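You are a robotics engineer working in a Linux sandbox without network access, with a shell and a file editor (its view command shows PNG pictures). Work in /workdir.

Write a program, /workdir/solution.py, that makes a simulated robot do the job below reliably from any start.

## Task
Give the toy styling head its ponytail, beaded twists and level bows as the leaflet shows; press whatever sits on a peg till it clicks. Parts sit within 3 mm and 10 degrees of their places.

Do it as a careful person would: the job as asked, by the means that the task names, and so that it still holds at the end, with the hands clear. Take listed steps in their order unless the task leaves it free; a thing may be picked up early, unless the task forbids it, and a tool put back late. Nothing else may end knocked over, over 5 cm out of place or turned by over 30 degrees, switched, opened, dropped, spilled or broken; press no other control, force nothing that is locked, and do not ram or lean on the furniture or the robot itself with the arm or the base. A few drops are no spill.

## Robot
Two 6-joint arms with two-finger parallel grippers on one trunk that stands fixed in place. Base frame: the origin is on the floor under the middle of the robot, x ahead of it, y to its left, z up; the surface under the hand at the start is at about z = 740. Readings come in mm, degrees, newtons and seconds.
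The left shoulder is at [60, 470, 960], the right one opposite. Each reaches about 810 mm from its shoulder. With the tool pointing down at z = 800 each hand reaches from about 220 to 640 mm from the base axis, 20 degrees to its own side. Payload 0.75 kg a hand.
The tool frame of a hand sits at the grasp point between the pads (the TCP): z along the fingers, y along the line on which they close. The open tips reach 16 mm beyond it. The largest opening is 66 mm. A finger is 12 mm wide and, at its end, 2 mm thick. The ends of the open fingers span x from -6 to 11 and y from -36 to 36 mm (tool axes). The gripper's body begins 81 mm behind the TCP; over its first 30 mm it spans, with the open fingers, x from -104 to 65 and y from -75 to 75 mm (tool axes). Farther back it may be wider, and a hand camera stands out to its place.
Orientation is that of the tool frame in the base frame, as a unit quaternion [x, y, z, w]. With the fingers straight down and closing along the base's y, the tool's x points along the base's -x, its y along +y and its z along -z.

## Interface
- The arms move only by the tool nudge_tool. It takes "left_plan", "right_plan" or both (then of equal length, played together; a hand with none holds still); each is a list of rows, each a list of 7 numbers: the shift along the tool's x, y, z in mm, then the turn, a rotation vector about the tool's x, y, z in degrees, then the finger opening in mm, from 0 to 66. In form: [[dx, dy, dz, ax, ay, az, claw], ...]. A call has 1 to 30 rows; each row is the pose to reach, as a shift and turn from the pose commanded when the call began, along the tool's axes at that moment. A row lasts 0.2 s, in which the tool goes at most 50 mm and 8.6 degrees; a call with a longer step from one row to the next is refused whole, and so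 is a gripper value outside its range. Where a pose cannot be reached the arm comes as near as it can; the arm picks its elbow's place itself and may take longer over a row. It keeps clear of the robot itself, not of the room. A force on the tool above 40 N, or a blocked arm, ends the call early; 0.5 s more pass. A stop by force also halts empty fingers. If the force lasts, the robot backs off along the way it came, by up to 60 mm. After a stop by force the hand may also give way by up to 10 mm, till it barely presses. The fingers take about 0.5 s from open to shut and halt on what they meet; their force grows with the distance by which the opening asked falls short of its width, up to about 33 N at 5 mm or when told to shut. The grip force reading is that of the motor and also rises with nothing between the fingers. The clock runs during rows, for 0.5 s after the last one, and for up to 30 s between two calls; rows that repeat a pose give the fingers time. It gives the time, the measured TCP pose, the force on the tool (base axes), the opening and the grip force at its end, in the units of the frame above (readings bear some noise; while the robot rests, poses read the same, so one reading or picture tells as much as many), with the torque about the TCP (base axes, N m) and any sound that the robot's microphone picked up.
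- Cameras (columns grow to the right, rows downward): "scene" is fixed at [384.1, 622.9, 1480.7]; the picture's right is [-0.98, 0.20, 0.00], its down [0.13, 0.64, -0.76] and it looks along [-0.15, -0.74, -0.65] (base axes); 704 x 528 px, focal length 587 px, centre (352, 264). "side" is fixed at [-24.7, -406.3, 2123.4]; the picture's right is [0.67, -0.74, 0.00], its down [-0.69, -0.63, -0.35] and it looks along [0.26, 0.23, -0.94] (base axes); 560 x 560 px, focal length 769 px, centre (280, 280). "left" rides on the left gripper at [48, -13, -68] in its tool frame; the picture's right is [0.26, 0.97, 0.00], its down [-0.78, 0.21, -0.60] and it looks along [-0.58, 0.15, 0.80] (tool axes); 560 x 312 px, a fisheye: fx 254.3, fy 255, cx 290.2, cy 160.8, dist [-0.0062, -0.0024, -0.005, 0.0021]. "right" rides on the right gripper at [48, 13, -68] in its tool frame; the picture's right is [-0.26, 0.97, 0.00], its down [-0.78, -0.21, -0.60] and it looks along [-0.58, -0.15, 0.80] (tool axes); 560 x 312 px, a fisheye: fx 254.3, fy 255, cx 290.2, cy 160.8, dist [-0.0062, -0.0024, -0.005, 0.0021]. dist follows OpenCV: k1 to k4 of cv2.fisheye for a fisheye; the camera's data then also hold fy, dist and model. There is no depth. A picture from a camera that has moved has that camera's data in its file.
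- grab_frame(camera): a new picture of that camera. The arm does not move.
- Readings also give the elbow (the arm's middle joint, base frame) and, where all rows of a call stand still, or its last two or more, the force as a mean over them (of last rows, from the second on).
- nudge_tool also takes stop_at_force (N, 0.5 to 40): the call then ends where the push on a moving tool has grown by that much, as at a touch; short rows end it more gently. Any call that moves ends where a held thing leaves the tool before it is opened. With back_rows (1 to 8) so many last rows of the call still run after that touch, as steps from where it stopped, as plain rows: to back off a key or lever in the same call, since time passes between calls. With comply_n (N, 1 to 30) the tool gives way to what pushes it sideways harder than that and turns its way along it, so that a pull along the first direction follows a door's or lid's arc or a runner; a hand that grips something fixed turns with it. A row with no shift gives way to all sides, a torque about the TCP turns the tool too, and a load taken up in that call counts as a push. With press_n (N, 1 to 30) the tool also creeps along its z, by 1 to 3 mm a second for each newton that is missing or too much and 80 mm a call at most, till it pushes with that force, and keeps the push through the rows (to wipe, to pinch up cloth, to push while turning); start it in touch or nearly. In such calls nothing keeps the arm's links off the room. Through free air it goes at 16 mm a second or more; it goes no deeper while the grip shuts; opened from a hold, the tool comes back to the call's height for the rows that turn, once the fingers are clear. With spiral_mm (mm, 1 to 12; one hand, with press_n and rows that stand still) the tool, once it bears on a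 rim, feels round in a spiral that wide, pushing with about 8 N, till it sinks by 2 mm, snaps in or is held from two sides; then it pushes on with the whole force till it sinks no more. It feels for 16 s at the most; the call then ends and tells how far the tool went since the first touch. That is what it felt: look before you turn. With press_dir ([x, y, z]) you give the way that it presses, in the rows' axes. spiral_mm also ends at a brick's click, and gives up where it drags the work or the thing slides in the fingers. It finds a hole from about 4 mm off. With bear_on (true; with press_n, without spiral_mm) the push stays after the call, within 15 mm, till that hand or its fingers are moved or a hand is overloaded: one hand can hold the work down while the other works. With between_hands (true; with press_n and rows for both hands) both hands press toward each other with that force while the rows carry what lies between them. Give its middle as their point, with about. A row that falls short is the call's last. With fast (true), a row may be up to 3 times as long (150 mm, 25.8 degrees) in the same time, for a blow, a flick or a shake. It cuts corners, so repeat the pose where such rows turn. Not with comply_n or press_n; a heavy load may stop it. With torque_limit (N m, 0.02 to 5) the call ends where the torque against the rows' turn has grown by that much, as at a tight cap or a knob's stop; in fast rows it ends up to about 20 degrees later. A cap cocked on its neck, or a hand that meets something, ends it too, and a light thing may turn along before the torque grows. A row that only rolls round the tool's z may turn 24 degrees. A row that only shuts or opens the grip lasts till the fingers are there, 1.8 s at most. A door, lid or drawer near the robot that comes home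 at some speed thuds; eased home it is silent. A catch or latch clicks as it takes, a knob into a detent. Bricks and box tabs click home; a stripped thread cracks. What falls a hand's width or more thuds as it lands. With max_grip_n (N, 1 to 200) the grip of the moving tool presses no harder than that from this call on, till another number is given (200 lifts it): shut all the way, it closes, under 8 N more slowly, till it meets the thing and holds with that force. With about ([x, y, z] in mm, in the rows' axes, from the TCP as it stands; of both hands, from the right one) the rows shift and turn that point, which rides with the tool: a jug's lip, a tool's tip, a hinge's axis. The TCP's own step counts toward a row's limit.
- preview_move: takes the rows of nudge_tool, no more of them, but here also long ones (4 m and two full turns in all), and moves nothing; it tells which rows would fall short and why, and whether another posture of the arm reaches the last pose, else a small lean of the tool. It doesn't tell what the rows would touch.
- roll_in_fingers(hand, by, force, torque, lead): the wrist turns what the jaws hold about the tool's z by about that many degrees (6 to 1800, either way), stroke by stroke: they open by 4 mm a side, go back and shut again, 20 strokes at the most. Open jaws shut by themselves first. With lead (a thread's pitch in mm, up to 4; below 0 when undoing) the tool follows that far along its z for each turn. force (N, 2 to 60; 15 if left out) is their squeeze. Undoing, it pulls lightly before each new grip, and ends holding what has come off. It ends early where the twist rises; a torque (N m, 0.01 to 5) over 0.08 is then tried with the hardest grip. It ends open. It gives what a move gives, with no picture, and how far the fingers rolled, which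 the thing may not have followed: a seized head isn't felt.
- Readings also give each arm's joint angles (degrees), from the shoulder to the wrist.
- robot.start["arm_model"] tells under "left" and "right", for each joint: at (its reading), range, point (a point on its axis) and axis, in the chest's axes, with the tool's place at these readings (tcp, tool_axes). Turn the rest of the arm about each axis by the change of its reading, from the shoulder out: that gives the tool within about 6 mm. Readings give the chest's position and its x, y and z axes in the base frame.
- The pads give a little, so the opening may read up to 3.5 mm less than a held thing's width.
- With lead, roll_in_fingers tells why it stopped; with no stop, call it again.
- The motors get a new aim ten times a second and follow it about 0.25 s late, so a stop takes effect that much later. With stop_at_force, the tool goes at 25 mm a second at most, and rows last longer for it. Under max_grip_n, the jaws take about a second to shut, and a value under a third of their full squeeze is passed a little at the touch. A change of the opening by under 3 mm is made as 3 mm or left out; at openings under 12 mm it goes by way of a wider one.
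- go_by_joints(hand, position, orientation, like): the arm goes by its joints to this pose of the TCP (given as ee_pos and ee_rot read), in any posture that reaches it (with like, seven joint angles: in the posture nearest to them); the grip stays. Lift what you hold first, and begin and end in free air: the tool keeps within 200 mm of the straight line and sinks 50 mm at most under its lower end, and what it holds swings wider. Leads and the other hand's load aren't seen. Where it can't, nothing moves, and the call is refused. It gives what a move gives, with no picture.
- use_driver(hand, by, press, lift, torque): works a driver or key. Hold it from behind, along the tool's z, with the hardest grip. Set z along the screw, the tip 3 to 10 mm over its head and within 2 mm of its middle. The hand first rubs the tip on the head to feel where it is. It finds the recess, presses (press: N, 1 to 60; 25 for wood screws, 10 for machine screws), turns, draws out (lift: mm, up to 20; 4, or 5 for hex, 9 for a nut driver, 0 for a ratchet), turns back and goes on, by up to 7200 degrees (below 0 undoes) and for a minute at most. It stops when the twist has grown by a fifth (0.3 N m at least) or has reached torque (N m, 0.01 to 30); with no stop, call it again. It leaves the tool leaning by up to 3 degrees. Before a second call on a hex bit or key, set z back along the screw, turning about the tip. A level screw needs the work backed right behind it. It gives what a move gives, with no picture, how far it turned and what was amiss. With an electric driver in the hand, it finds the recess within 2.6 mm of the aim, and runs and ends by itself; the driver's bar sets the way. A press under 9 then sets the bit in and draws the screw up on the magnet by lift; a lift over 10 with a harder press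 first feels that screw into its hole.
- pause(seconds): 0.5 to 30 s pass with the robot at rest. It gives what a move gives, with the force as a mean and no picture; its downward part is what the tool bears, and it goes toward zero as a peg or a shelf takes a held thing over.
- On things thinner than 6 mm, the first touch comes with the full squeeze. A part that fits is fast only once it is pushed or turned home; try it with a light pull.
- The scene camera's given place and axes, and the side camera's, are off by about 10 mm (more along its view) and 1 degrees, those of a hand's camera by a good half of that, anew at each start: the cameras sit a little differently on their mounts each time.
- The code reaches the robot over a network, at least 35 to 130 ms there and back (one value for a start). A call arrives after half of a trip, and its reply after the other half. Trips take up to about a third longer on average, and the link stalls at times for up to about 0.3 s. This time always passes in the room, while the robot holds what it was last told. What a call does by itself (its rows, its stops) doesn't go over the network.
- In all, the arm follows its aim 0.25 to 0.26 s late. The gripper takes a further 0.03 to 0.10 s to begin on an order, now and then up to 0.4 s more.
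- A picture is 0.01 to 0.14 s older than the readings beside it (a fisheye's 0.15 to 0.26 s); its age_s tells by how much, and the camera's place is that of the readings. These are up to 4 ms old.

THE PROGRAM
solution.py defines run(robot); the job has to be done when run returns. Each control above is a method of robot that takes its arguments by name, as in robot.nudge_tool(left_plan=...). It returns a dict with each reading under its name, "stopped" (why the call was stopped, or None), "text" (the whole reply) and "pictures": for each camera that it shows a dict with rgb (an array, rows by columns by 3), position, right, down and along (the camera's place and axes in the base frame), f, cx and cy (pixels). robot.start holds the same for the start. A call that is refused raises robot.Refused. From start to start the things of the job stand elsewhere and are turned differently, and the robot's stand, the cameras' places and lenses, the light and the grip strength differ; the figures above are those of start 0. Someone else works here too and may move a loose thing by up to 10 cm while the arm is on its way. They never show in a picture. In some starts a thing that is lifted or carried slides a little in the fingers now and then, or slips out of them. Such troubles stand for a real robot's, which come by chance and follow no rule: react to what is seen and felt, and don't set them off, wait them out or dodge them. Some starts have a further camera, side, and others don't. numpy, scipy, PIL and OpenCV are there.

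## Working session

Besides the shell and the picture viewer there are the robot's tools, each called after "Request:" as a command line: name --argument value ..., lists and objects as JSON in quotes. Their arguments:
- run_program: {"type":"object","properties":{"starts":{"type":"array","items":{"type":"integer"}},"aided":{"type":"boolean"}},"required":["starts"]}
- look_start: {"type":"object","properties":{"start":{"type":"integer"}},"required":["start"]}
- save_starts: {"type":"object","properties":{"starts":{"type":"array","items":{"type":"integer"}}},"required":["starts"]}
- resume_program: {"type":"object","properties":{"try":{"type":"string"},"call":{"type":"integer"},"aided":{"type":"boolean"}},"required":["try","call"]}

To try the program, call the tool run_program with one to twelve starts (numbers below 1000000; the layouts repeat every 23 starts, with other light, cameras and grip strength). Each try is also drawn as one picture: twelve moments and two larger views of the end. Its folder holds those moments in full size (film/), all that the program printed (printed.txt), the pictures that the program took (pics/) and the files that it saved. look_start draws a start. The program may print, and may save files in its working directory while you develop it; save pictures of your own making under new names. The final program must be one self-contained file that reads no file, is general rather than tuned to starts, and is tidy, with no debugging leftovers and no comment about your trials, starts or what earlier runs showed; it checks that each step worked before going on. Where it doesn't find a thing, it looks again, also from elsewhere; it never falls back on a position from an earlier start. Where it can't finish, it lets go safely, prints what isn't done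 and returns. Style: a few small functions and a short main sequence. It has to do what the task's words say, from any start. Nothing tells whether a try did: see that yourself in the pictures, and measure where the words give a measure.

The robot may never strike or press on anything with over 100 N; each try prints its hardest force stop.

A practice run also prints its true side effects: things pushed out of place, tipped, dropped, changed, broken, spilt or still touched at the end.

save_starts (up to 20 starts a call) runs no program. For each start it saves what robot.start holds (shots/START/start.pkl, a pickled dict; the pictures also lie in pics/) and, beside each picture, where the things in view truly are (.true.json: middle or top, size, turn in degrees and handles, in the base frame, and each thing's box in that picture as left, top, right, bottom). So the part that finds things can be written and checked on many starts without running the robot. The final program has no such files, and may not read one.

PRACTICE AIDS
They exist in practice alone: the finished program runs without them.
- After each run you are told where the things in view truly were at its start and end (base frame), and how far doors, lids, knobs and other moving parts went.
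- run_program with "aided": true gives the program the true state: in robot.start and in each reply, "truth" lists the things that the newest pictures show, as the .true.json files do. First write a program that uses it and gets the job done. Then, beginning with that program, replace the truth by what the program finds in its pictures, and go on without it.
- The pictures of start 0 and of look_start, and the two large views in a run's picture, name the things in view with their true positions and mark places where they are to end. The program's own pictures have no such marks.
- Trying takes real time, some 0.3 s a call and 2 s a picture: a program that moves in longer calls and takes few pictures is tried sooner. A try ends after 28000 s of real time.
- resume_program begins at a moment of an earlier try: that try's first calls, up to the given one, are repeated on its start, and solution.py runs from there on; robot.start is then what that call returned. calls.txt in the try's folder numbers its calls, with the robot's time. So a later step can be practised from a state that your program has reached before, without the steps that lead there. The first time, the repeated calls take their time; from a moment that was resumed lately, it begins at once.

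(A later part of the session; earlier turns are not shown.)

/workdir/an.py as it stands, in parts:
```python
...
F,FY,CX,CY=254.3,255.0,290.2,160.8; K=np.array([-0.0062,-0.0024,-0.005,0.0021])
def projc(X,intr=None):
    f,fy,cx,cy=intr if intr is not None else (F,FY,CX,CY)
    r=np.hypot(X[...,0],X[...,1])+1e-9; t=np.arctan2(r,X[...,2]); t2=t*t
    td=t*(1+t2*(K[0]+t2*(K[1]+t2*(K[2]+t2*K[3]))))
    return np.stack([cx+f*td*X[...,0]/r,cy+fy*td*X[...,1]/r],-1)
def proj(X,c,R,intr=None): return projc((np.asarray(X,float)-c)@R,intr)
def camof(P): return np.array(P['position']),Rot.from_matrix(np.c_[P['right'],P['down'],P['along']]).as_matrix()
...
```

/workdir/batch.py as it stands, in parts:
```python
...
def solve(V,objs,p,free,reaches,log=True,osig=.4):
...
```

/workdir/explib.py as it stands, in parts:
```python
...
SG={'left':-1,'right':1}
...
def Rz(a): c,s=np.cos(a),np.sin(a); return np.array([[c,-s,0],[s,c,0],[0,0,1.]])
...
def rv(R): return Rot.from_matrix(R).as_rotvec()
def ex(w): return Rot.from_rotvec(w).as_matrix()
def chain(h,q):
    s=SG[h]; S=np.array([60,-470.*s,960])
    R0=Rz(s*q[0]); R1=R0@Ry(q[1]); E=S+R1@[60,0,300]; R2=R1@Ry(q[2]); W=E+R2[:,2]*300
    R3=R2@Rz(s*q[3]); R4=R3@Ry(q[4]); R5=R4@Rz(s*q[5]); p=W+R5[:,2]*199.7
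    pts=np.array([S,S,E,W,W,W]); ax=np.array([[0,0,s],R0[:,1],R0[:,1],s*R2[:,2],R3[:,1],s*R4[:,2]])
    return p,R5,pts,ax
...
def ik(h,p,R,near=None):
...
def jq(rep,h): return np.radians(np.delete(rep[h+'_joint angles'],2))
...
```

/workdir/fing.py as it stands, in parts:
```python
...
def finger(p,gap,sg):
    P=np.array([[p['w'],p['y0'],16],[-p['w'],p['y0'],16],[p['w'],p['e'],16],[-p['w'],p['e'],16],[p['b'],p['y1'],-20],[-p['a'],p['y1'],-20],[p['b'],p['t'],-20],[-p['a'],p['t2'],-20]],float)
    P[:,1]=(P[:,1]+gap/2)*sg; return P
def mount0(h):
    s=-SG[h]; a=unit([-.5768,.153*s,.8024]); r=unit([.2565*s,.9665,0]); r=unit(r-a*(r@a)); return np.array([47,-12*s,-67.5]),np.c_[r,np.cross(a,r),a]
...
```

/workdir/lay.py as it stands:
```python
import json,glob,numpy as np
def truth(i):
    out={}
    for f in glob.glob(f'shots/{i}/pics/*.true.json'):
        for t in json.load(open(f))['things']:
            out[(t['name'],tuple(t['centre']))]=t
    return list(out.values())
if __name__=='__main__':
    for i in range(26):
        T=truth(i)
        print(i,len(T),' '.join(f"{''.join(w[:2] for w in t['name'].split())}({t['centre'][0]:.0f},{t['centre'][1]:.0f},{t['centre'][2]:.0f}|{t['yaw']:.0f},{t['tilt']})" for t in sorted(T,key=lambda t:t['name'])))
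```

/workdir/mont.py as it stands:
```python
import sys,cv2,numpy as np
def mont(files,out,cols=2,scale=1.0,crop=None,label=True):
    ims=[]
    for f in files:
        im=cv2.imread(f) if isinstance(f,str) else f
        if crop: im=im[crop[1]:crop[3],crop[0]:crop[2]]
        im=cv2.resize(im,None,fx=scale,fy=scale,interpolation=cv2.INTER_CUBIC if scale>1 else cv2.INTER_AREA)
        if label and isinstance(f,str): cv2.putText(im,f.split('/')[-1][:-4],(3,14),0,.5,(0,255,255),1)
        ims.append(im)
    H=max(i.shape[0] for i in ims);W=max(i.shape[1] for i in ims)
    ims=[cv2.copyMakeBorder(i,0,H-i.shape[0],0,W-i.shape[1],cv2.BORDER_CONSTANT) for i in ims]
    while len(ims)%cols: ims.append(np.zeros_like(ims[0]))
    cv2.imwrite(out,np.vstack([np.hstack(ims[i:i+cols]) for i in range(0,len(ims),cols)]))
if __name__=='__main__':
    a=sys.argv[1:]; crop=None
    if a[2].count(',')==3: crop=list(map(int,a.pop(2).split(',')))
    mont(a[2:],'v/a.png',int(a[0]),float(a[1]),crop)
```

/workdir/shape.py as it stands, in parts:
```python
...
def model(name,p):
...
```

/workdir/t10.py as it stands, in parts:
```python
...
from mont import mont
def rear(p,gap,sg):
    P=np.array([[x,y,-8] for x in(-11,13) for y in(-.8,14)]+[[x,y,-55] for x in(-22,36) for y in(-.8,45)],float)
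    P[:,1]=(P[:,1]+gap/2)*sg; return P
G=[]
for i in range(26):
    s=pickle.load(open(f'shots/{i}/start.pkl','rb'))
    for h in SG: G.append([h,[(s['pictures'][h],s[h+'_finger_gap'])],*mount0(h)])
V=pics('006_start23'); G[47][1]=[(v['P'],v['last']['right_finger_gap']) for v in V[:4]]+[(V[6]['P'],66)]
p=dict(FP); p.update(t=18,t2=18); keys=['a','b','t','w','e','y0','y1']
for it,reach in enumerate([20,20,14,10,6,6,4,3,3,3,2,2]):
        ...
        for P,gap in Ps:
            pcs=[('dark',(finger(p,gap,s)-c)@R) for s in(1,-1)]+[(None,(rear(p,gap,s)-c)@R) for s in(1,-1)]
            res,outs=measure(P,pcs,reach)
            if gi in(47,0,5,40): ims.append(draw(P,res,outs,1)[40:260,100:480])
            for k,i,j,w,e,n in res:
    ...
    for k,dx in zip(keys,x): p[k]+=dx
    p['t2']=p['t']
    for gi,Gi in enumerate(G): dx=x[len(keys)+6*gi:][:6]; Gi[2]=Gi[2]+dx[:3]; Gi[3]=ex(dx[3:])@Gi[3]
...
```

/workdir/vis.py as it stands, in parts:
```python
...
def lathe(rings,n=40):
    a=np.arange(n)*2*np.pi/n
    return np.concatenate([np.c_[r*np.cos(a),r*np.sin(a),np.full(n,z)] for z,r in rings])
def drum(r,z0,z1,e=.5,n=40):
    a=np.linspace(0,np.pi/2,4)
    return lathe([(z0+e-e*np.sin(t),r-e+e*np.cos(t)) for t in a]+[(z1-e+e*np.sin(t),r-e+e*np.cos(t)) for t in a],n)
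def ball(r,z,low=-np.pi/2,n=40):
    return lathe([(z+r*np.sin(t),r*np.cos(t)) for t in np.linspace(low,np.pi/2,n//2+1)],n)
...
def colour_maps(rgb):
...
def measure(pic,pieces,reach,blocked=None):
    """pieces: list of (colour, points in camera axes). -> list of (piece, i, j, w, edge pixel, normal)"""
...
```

View /workdir/v/a.png

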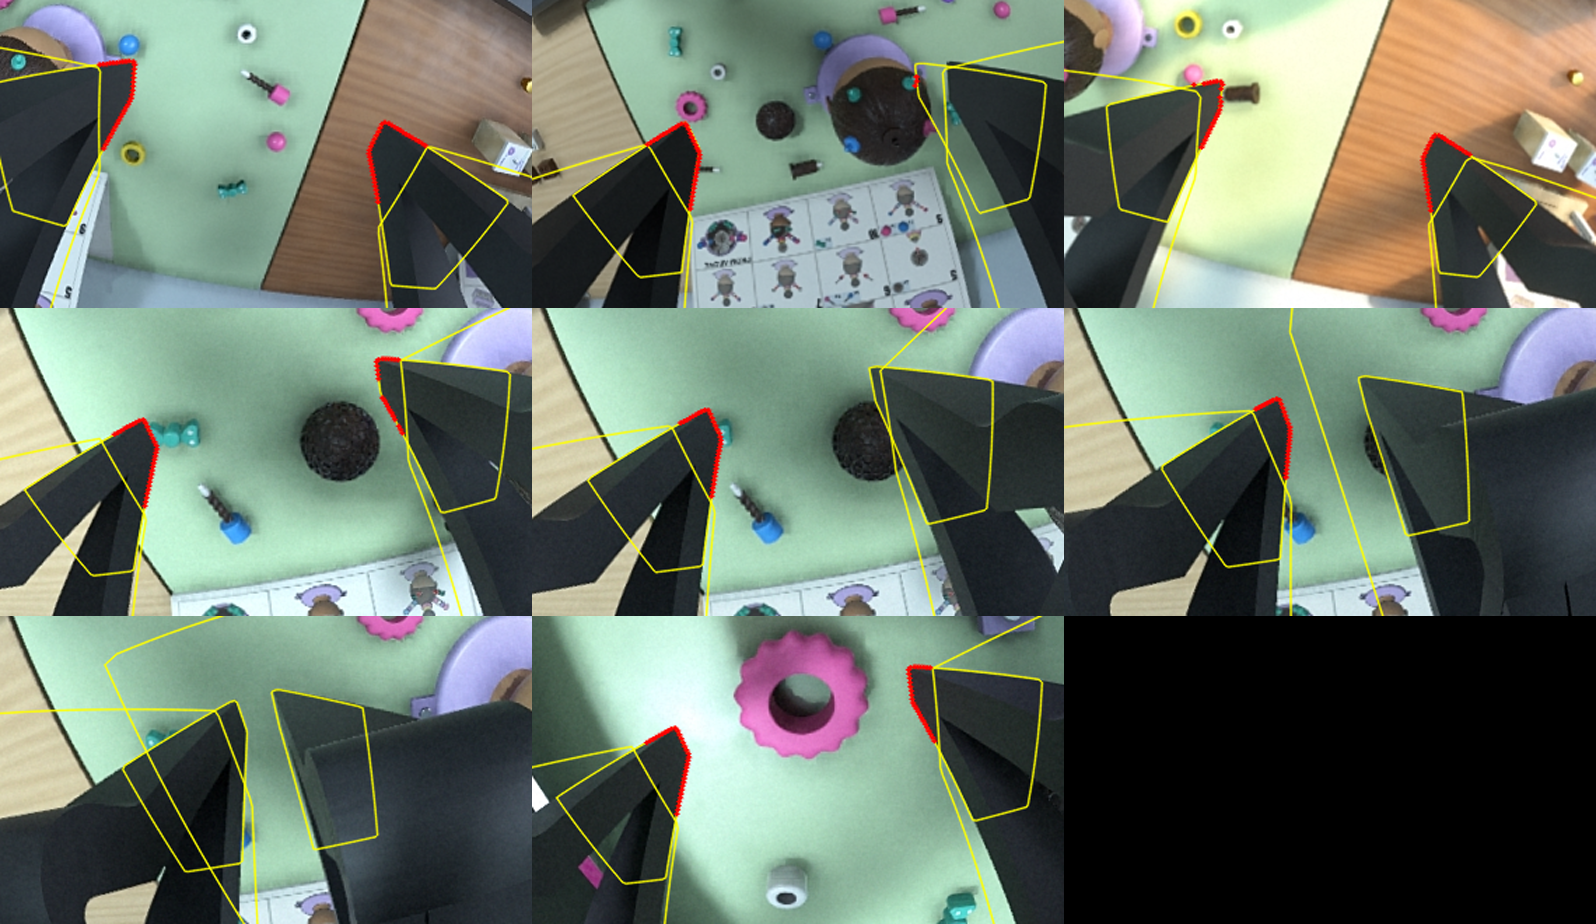

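```bash
cd /workdir; python3 - <<'E'
s=open('fing.py').read()
s=s.replace("P[:,1]=(P[:,1]+gap/2)*sg; return P\ndef mount0","P[:,0]+=2.7; P[:,1]=(P[:,1]+gap/2)*sg; return P\ndef mount0")
open('fing.py','w').write(s)
s=open('t10.py').read()
a=s.index('def rear'); b=s.index('G=[]')
s=s[:a]+'''def rear(p,gap,sg):
    A=np.array([[x,y,-16] for x in(-9.5,15.5) for y in(-.6,17)]+[[x,y,-62] for x in(-19,10) for y in(-.6,14)],float)
    B=np.array([[x,y,-16] for x in(5,15.5) for y in(6,17)]+[[x,y,-50] for x in(5,24) for y in(12,32)],float)
    K=drum(11.5,5.5,32,n=12)[:,[0,2,1]]+[17,0,-56]
    return [np.c_[P[:,0],(P[:,1]+gap/2)*sg,P[:,2]] for P in(A,B,K)]
'''+s[b:]
s=s.replace("[(None,(rear(p,gap,s)-c)@R) for s in(1,-1)]","[(None,(X-c)@R) for s in(1,-1) for X in rear(p,gap,s)]")
s=s.replace("p.update(t=18,t2=18); keys=['a','b','t','w','e','y0','y1']","p.update(t=17,t2=17,a=12,w=4.9,e=1.6,y0=-.2,y1=-.2); keys=['a','b','t','w','e','y0']").replace("p['t2']=p['t']","p['t2']=p['t']; p['y1']=p['y0']")
s=s.replace("if gi in(47,0,5,40)","if gi in(47,0)")
open('t10.py','w').write(s)
E
python3 t10.py | tail -5
cat > t11.py <<'E'
from batch import *
import an,vis,batch
ALL,objs,p=pickle.load(open('b7.pkl','rb'))
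for run in('005_start0','006_start23'):
  for h in SG:
    V=[v for v in ALL if v['h']==h and v['run']==run]; M=[model(o[0],p) for o in objs]; idx=[(a,b) for a,m in enumerate(M) for b in range(len(m))]; H=np.zeros((5,5));g=np.zeros(5)
    for v in V:
        pcs=[(M[a][b][0],(M[a][b][1]@objs[a][2].T+objs[a][1]-v['c'])@v['R']) for a,b in idx]; J=[];r=[]
        for k,i,j,w,e,n in measure(v['P'],pcs,2,v['mask'])[0]:
            X=pcs[k][1][i]*(1-w)+pcs[k][1][j]*w; u=projc(X); G=np.stack([((projc(X+d*.01)-u)*n).sum(1)/.01 for d in np.eye(3)],1); d=u-[CX,CY]
            J.append(np.c_[d*n,n,(d*n).sum(1)*(d*d).sum(1)/F**2,G,np.cross(X,G)]); r.append(((e-u)*n).sum(1))
        J=np.vstack(J);r=np.concatenate(r);W=1/(.25+r*r)/4; A=J.T@(J*W[:,None]); b=J.T@(W*r); S=A[:5,5:]@np.linalg.inv(A[5:,5:]); H+=A[:5,:5]-S@A[5:,:5]; g+=b[:5]-S@b[5:]
    print(run,h,np.linalg.solve(H,g).round(4),np.sqrt(np.diag(np.linalg.inv(H))).round(4))
# head and leaflet in each layout, from the scene camera
def pin(X,c,R,P): Y=(X-c)@R; return np.c_[P['cx']+P['f']*Y[:,0]/Y[:,2],P['cy']+P['f']*Y[:,1]/Y[:,2]]
Mh=model('head',p); pegs=[(c,X.mean(0)) for c,X in Mh[7:15:2]]
for i in range(26):
    s=pickle.load(open(f'shots/{i}/start.pkl','rb')); P=s['pictures']['scene']; c,R=camof(P)
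    T=[t for t in json.load(open(f'shots/{i}/pics/000_scene.true.json'))['things'] if 'box' in t and t['tilt']<5 and t['size'][0]<60 and t['centre'][2]<770]
    X=np.array([t['centre'] for t in T]); U=np.array([[(t['box'][0]+t['box'][2]-1)/2,(t['box'][1]+t['box'][3]-1)/2] for t in T])
    x=least_squares(lambda x:np.r_[(pin(X,c+x[:3],ex(x[3:])@R,P)-U).ravel(),x[:3]/10,x[3:]/.02],np.zeros(6)).x; c,R=c+x[:3],ex(x[3:])@R
    m=colour_maps(P['rgb']); ball_=ball(45,100,n=8); base=lathe([(10,60)],16); best=(0,)
    g=np.stack(np.meshgrid(np.arange(330,540,2.),np.arange(-220,140,2.)),-1).reshape(-1,2); g=np.c_[g,np.full(len(g),740)]
    at=lambda mm,Y:mm[tuple(np.clip(pin(Y,c,R,P).round().astype(int),0,[703,527]).T[::-1])]
    s0=sum(at(m['dark'],g+y) for y in ball_)/len(ball_)+2*sum(at(m['lilac'],g+y) for y in base)/16
    for yaw in range(-30,31,2):
        sc=s0+sum(at(cv2.GaussianBlur(m[col],(0,0),2),g+Rz(np.radians(yaw))@y) for col,y in pegs); k=sc.argmax()
        if sc[k]>best[0]: best=(sc[k],g[k],yaw)
    le=[t for t in truth(i) if t['name']=='leaflet']
    print(i,round(float(best[0]),1),best[1][:2],best[2],(np.array(le[0]['centre'][:2])-best[1][:2],le[0]['yaw']) if le else '')
E
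python3 t11.py
```

```text
2 5281 0.31685336101034944 [11.6  13.47  8.48  4.45 -1.69 -3.23]
2 5329 0.27419547071299194 [11.47 13.52  7.95  4.42 -1.93 -3.46]
left [-3.42  2.44  6.77  0.79  0.04  0.29] [3.93 2.35 6.5  0.41 0.47 0.47] [-8.25  5.72 11.08  0.76 -0.42  0.18] [-3.22  2.35 11.05  1.41 -0.24  1.38]
right [-4.45 -2.63  7.69 -0.99 -0.14 -0.08] [3.4  2.35 5.01 0.44 0.56 0.42] [-1.22 -0.94  5.59 -1.06  0.6  -0.56] [-8.99 -2.35  5.23 -0.94 -0.65  0.03]
[0.19 0.33 0.16 0.   0.   0.  ] [0.15 0.2  0.13 0.   0.   0.  ]
005_start0 left [ 4.000e-04  1.000e-04 -4.877e-01 -2.320e-01 -6.000e-04] [0.0011 0.001  0.5511 0.4483 0.0011]
005_start0 right [ 0.0017  0.0016  0.1976 -0.208  -0.0011] [0.0011 0.0011 0.6103 0.4421 0.0011]
006_start23 left [ 0.0042  0.0048 -0.0401 -1.8577 -0.0042] [0.0057 0.0079 1.5178 1.2801 0.003 ]
006_start23 right [-0.0006 -0.002   0.4357  0.0057  0.0005] [0.0019 0.0024 1.1346 0.7988 0.0018]
0 5.7 [ 376. -106.] 0 
1 5.4 [ 430. -144.] 2 
2 5.8 [ 428. -148.] 2 
3 4.7 [478. 100.] 0 
4 5.3 [428.   6.] 2 
5 5.7 [480. -96.] 2 
6 5.4 [ 374. -102.] 2 
7 5.5 [426. -54.] 0 
8 5.2 [428. -52.] -2 
9 5.1 [ 426. -100.] 0 
10 5.2 [476.  50.] 0 
11 5.7 [ 428. -146.] 0 
12 4.7 [480. -50.] -2 
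13 5.2 [480. -96.] 2 
14 5.6 [ 430. -146.] 2 (array([ 251., -139.]), -90.0)
15 5.4 [378. -96.] 2 (array([ 259., -130.]), -90.0)
16 4.7 [428.  52.] 0 
17 5.9 [428. -56.] 0 (array([ 238., -116.]), -93.0)
18 5.6 [ 476. -156.] -2 (array([ 261., -120.]), -90.0)
19 5.7 [ 424. -154.] 2 
20 4.5 [430. -48.] 0 
21 5.0 [428.  46.] 0 
22 5.4 [ 428. -150.] -2 (array([ 240., -109.]), -93.0)
23 5.6 [378. -98.] 0 (array([ 257., -138.]), -90.0)
24 5.2 [ 428. -148.] 0 
25 5.0 [ 430. -144.] 2 
```

View /workdir/v/a.png

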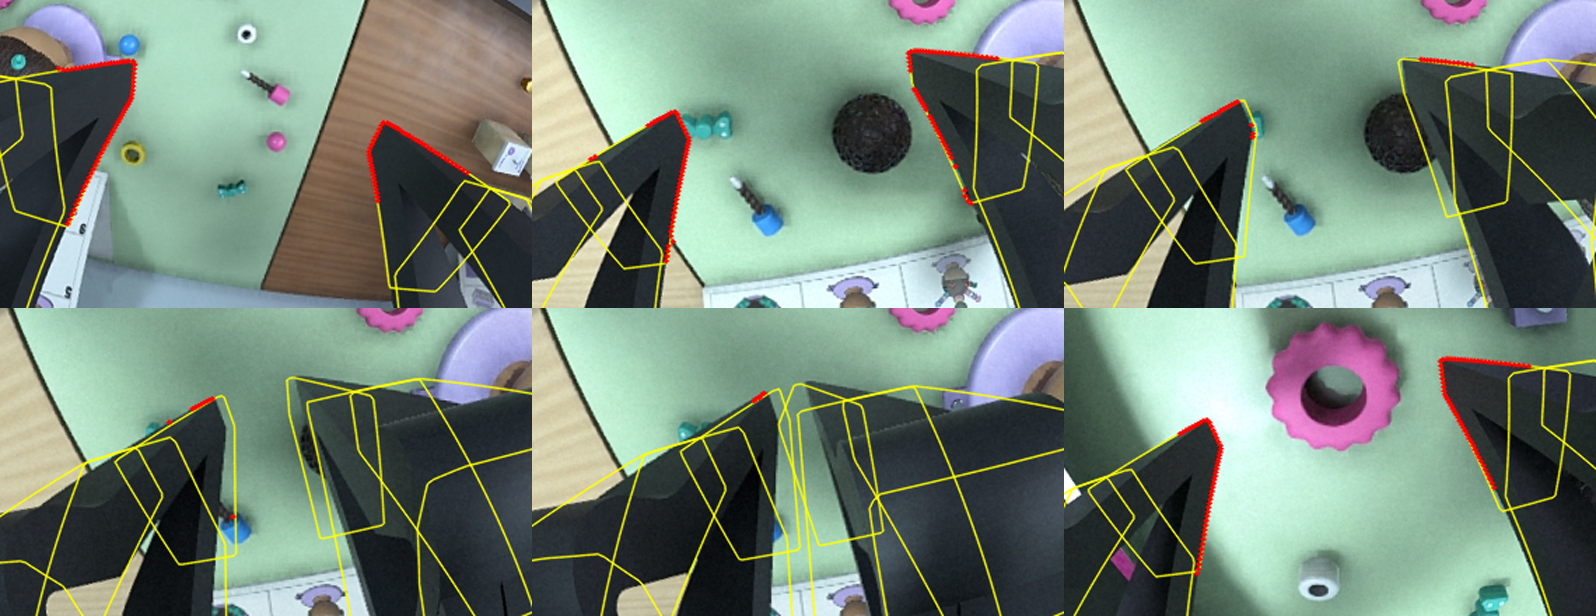

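```bash
cd /workdir; sed -i "s/a=12,w=4.9,e=1.6,y0=-.2,y1=-.2); keys=\['a','b','t','w','e','y0'\]/a=17,w=4.9,e=1.6,y0=-.2,y1=2.85); keys=['a','b','t','w','e','y0','y1']/; s/; p\['y1'\]=p\['y0'\]//" t10.py; python3 t10.py | tail -4
cat > t12.py <<'E'
from an import *
np.set_printoptions(suppress=True,linewidth=200,precision=2)
def grav(h,q):
    P,R,pts,ax=chain(h,q); ms=[(1,(pts[1]+pts[2])/2,.9),(2,(pts[2]+pts[3])/2,.9),(4,(P+pts[3]*2)/3,.3),(5,P-R[:,2]*100-R[:,0]*20,.6)]
    return np.array([sum(m*9.81*np.cross(X-pts[j],[0,0,-1])@ax[j] for k,X,m in ms if k>=j) for j in range(6)])/1000
for run in('005_start0','006_start23'):
  L=pickle.load(open(f'runs/{run}/log.pkl','rb'))
  for h in ('right','left'):
    D=[];q0=None
    for i,e in enumerate(L):
        if e['tag'] in('move '+h,'goj '+h):
            l=e['last']; q=jq(l,h); q=ik(h,l[h+'_ee_pos'],Rot.from_quat(l[h+'_ee_rot']).as_matrix(),q); qc=ik(h,*e['cmd'][h],q)
            if qc is None: continue
            if q0 is not None and e['tag'][0]=='m':
                pp=[ik(h,c0[0]*.1+e['cmd'][h][0]*.9,e['cmd'][h][1]@ex(.1*rv(e['cmd'][h][1].T@c0[1])),q)]
                if pp[0] is not None: D.append(np.r_[np.degrees(q-qc),np.degrees(qc-pp[0])*10,grav(h,q),np.degrees(q-q0)])
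            q0=q; c0=e['cmd'][h]
    D=np.array(D); print(run,h)
    for j in range(6):
        d=D[(np.abs(D[:,6+j])>1.5)&(D[:,6+j]*D[:,18+j]>0)]; s=np.sign(d[:,6+j]); g=d[:,12+j]
        A=np.c_[g,-s,-s*np.abs(g)]; x=np.linalg.lstsq(A.T@A+np.diag([.1,0,.5]),A.T@d[:,j],rcond=None)[0]; print(' ',j,len(d),'sag/Nm, play, play/Nm',x,'res',(A@x-d[:,j]).std().round(2),'g',g.min().round(1),g.max().round(1))
ALL,objs,p=pickle.load(open('b7.pkl','rb'))
from mont import mont
ims=[]
for v in (ALL[3],ALL[10],ALL[12],ALL[13]):
    im=v['P']['rgb'][...,::-1].copy(); im=(255*(im/255.)**.6).astype(np.uint8)
    for (x,z),col in(((150,833),(0,0,255)),((150,800),(0,255,255))):
        u=proj(np.c_[np.full(40,x),np.linspace(-500,400,40),np.full(40,z)],v['c'],v['R']); cv2.polylines(im,[u.round().astype(np.int32)],False,col)
    ims.append(im)
mont(ims,'v/a.png',2)
E
python3 t12.py
```

```text
2 4599 0.12910740848369692 [17.35 12.41 16.53  4.92  1.77 -0.13  3.13]
left [ 0.59  0.23 -0.27 -0.01  0.04 -0.  ] [4.55 2.12 7.05 0.21 0.28 0.32] [-4.65  3.01  2.95 -0.28 -0.15 -0.23] [ 1.49 -1.2   3.58  0.19 -0.43  0.81]
right [-0.39 -0.    0.18 -0.   -0.06  0.19] [4.4  3.38 5.71 0.27 0.31 0.26] [ 3.85  2.52 -2.51  0.    0.35 -0.13] [-6.42  0.94 -3.75  0.16  0.24  0.47]
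[0.26 0.45 0.23 0.   0.   0.  ] [0.2  0.26 0.26 0.   0.   0.  ]
005_start0 right
  0 31 sag/Nm, play, play/Nm [0.   0.13 0.  ] res 0.12 g 0.0 0.0
  1 31 sag/Nm, play, play/Nm [0.14 0.25 0.06] res 0.32 g 3.9 9.5
  2 41 sag/Nm, play, play/Nm [ 0.15  1.08 -0.13] res 0.34 g 2.9 4.3
  3 23 sag/Nm, play, play/Nm [ 0.47  0.22 -0.03] res 0.15 g -0.6 0.6
  4 41 sag/Nm, play, play/Nm [ 0.32  0.37 -0.23] res 0.21 g -0.5 0.4
  5 39 sag/Nm, play, play/Nm [-0.01  0.17 -0.03] res 0.2 g -0.1 0.1
005_start0 left
  0 34 sag/Nm, play, play/Nm [0.   0.08 0.  ] res 0.09 g 0.0 0.0
  1 36 sag/Nm, play, play/Nm [0.14 0.05 0.09] res 0.13 g 6.8 10.1
  2 29 sag/Nm, play, play/Nm [0.13 0.19 0.06] res 0.22 g 3.6 4.4
  3 31 sag/Nm, play, play/Nm [0.53 0.16 0.07] res 0.17 g -0.7 0.6
  4 38 sag/Nm, play, play/Nm [0.36 0.3  0.06] res 0.18 g -0.3 0.4
  5 34 sag/Nm, play, play/Nm [ 0.49  0.2  -0.01] res 0.21 g -0.1 0.1
006_start23 right
  0 8 sag/Nm, play, play/Nm [0.   0.19 0.  ] res 0.17 g 0.0 0.0
  1 23 sag/Nm, play, play/Nm [ 0.11 -0.26  0.13] res 0.48 g 4.1 10.2
  2 26 sag/Nm, play, play/Nm [ 0.24  0.86 -0.11] res 0.88 g 2.2 4.1
numpy/_core/_methods.py:222: RuntimeWarning: Degrees of freedom <= 0 for slice
  ret = _var(a, axis=axis, dtype=dtype, out=out, ddof=ddof,
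numpy/_core/_methods.py:180: RuntimeWarning: invalid value encountered in divide
  arrmean = um.true_divide(arrmean, div, out=arrmean,
numpy/_core/_methods.py:214: RuntimeWarning: invalid value encountered in scalar divide
  ret = ret.dtype.type(ret / rcount)
Traceback (most recent call last):
  File "/workdir/t12.py", line 21, in <module>
    A=np.c_[g,-s,-s*np.abs(g)]; x=np.linalg.lstsq(A.T@A+np.diag([.1,0,.5]),A.T@d[:,j],rcond=None)[0]; print(' ',j,len(d),'sag/Nm, play, play/Nm',x,'res',(A@x-d[:,j]).std().round(2),'g',g.min().round(1),g.max().round(1))
                                                                                                                                                                                         ~~~~~^^
ValueError: zero-size array to reduction operation minimum which has no identity
```

View /workdir/v/a.png

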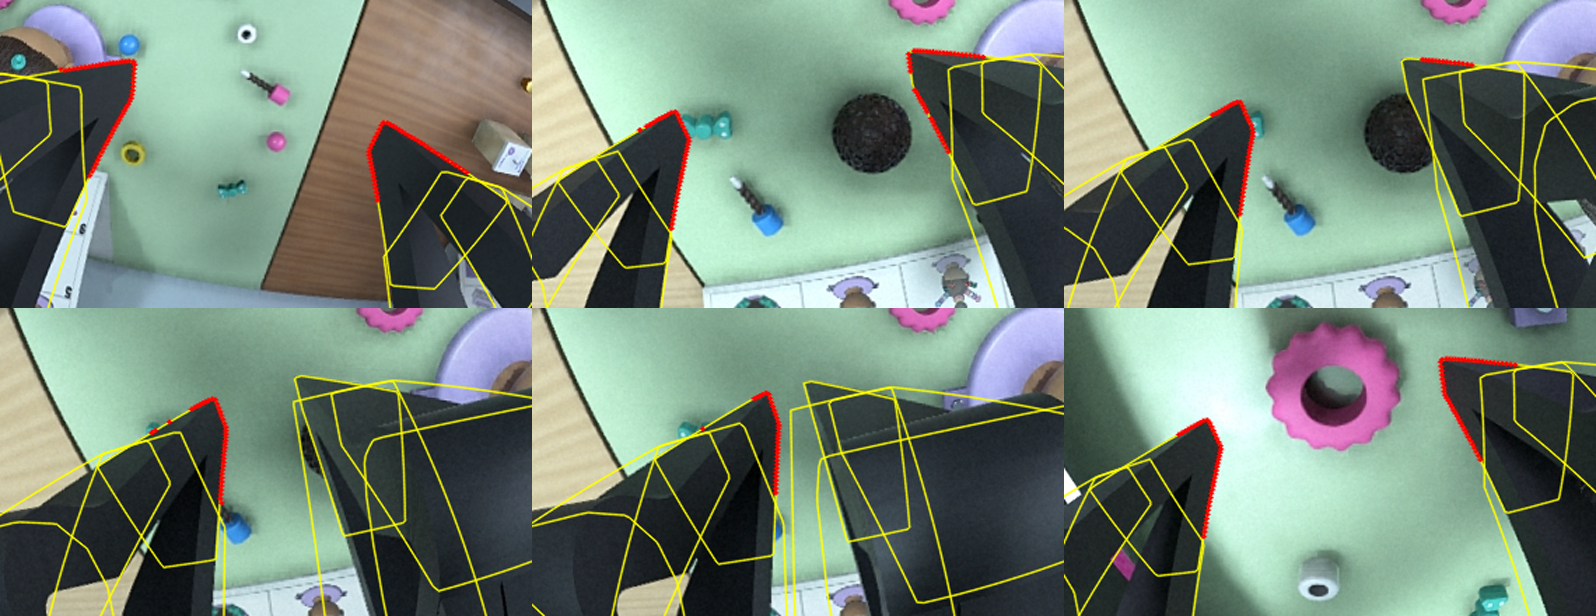

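```bash
cd /workdir; ls -la; cat explib.py
```

```text
total 843872
drwxr-xr-x  7 agent agent      4096 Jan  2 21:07 .
drwxr-xr-x 22 root  root       4096 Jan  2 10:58 ..
-rw-r--r--  1 agent agent      1881 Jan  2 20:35 an.py
-rw-r--r--  1 agent agent 358336125 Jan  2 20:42 b5.pkl
-rw-r--r--  1 agent agent 485057618 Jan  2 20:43 b7.pkl
-rw-r--r--  1 agent agent      4300 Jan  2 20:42 batch.py
-rw-r--r--  1 agent agent      2124 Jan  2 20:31 e2.py
-rw-r--r--  1 agent agent      1869 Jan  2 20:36 e3.py
-rw-r--r--  1 agent agent      4514 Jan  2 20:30 explib.py
-rw-r--r--  1 agent agent      1238 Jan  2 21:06 fing.py
-rw-r--r--  1 agent agent       518 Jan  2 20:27 lay.py
-rw-r--r--  1 agent agent       949 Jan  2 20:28 mont.py
drwxr-xr-x  2 agent agent      4096 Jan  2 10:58 pics
drwxr-xr-x  6 agent agent      4096 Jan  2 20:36 runs
-rw-r--r--  1 agent agent      2656 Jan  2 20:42 shape.py
drwxr-xr-x 28 agent agent      4096 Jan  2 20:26 shots
-rw-r--r--  1 agent agent      6383 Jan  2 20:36 solution.py
drwxr-xr-x  3 agent agent      4096 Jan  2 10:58 start0
-rw-r--r--  1 agent agent       714 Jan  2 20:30 t1.py
-rw-r--r--  1 agent agent      2556 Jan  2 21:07 t10.py
-rw-r--r--  1 agent agent      2550 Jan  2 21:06 t11.py
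-rw-r--r--  1 agent agent      1854 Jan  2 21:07 t12.py
-rw-r--r--  1 agent agent       708 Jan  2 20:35 t2.py
-rw-r--r--  1 agent agent      1097 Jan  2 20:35 t3.py
-rw-r--r--  1 agent agent       749 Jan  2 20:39 t4.py
-rw-r--r--  1 agent agent        91 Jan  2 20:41 t5.py
-rw-r--r--  1 agent agent      1208 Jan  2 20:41 t6.py
-rw-r--r--  1 agent agent      1210 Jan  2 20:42 t7.py
-rw-r--r--  1 agent agent      1747 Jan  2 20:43 t8.py
-rw-r--r--  1 agent agent      1257 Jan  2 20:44 t9.py
drwxr-xr-x  2 agent agent      4096 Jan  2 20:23 v
-rw-r--r--  1 agent agent  20572770 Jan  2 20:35 v5.pkl
-rw-r--r--  1 agent agent      4968 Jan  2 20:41 vis.py
import numpy as np, cv2, time, pickle
from scipy.spatial.transform import Rotation as Rot
SG={'left':-1,'right':1}
LIM=np.radians([[-175,175],[-104,70],[2,178],[-175,175],[-105,126],[-175,175]])
def unit(v):
    v=np.asarray(v,float); return v/np.linalg.norm(v)
def frame(z,x):
    z=unit(z); x=np.asarray(x,float); x=unit(x-z*(x@z)); return np.c_[x,np.cross(z,x),z]
def Rz(a): c,s=np.cos(a),np.sin(a); return np.array([[c,-s,0],[s,c,0],[0,0,1.]])
def Ry(a): c,s=np.cos(a),np.sin(a); return np.array([[c,0,s],[0,1.,0],[-s,0,c]])
def Rx(a): c,s=np.cos(a),np.sin(a); return np.array([[1.,0,0],[0,c,-s],[0,s,c]])
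def rv(R): return Rot.from_matrix(R).as_rotvec()
def ex(w): return Rot.from_rotvec(w).as_matrix()
def chain(h,q):
    s=SG[h]; S=np.array([60,-470.*s,960])
    R0=Rz(s*q[0]); R1=R0@Ry(q[1]); E=S+R1@[60,0,300]; R2=R1@Ry(q[2]); W=E+R2[:,2]*300
    R3=R2@Rz(s*q[3]); R4=R3@Ry(q[4]); R5=R4@Rz(s*q[5]); p=W+R5[:,2]*199.7
    pts=np.array([S,S,E,W,W,W]); ax=np.array([[0,0,s],R0[:,1],R0[:,1],s*R2[:,2],R3[:,1],s*R4[:,2]])
    return p,R5,pts,ax
def fk(h,q): return chain(h,q)[:2]
def jac(h,q):
    p,R,pts,ax=chain(h,q); return np.vstack([np.cross(ax,p-pts).T,ax.T])
def ik(h,p,R,near=None):
    s=SG[h]; W=np.asarray(p,float)-R[:,2]*199.7-[60,-470.*s,960]
    q0=s*np.arctan2(W[1],W[0]); r=np.hypot(W[0],W[1]); d=np.hypot(r,W[2]); a=np.hypot(60,300); o=np.arctan2(60,300)
    c=(d*d-a*a-300**2)/(2*a*300)
    if abs(c)>1: return None
    e=np.arccos(c); q2=e+o; q1=np.arctan2(r,W[2])-np.arctan2(300*np.sin(e),a+300*np.cos(e))-o
    M=(Rz(s*q0)@Ry(q1+q2)).T@R; out=[]
    for f in (1,-1):
        q4=f*np.arccos(np.clip(M[2,2],-1,1)); q3=s*np.arctan2(f*M[1,2],f*M[0,2]); q5=s*np.arctan2(f*M[2,1],-f*M[2,0])
        q=np.array([q0,q1,q2,q3,q4,q5])
        if (q>LIM[:,0]).all() and (q<LIM[:,1]).all(): out.append(q)
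    if not out: return None
    if near is None: near=np.array([0,0,0,0,1.5,0])
    return min(out,key=lambda q:np.abs(q-near).sum())
def jq(rep,h): return np.radians(np.delete(rep[h+'_joint angles'],2))
class R_:
    def __init__(s,robot):
        s.r=robot; s.last=robot.start; s.log=[]; s.cmd={h:s.pose(h) for h in SG}; s.gap={h:66 for h in SG}
    def pose(s,h):
        return np.array(s.last[h+'_ee_pos']), Rot.from_quat(s.last[h+'_ee_rot']).as_matrix()
    def keep(s,rep,tag=''):
        if 'left_ee_pos' in rep: s.last=rep
        s.log.append(dict(tag=tag,rep={k:v for k,v in rep.items()},last={k:v for k,v in s.last.items() if k not in('pictures','truth')},cmd=dict(s.cmd)))
        return rep
    def say(s,h,rep,tag):
        p1,R1=s.pose(h); p,R=s.cmd[h]
        print(len(s.log),tag,h,np.round(p),'err',np.round(p1-p,1),np.round(np.degrees(rv(R1@R.T)),1),'F',rep[h+'_contact_force'],'gap',rep[h+'_finger_gap'],rep[h+'_grip_force'],'stop',rep['stopped'],[l for l in rep['text'].split('\n') if not l.startswith(('left','right','chest','t:'))])
    def path(s,h,poses,gap=None,**kw):
        if gap is not None: s.gap[h]=gap
        p0,R0=s.cmd[h]
        rows=[[float(x) for x in [*(R0.T@(p-p0)),*np.degrees(rv(R0.T@R)),s.gap[h]]] for p,R in poses]
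        rep=s.r.nudge_tool(**{h+'_plan':rows},**kw)
        s.cmd[h]=poses[-1]; s.keep(rep,'move '+h); s.say(h,rep,'move'); return rep
    def move(s,h,p,R,gap=None,hold=1,step=40,**kw):
        p0,R0=s.cmd[h]; d=np.asarray(p,float)-p0; w=rv(R0.T@R)
        n=int(max(1,np.ceil(np.linalg.norm(d)/step),np.ceil(np.degrees(np.linalg.norm(w))/8)))
        P=[(p0+d*i/n,R0@ex(w*i/n)) for i in range(1,n+1)]
        return s.path(h,P+[P[-1]]*hold,gap,**kw)
    def goj(s,h,p,R,q=None):
        if q is None: q=ik(h,p,R)
        if q is None: print('no ik',h,np.round(p)); return None
        try: rep=s.r.go_by_joints(hand=h,position=[float(x) for x in p],orientation=[float(x) for x in Rot.from_matrix(R).as_quat()],like=[float(x) for x in np.insert(np.degrees(q),2,0)])
        except s.r.Refused as e: print('refused',e); return None
        s.cmd[h]=(np.asarray(p,float),R); s.keep(rep,'goj '+h); s.say(h,rep,'goj'); return rep
    def grab(s,c):
        return s.keep(s.r.grab_frame(camera=c),'grab '+c)
    def save(s):
        pickle.dump(s.log,open('log.pkl','wb'))
def cam_pose(h,campos,look,up):
    sg=-SG[h]; campos=np.asarray(campos,float)
    c=np.array([48,-13*sg,-68.]); a=unit([-.58,.15*sg,.8]); r=unit([.26*sg,.97,0]); r=unit(r-a*(r@a)); d=np.cross(a,r)
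    Rt=np.c_[r,d,a]
    A=unit(np.asarray(look,float)-campos); D=-np.asarray(up,float); D=unit(D-A*(D@A))
    R=np.c_[np.cross(D,A),D,A]@Rt.T
    return campos-R@c,R
```

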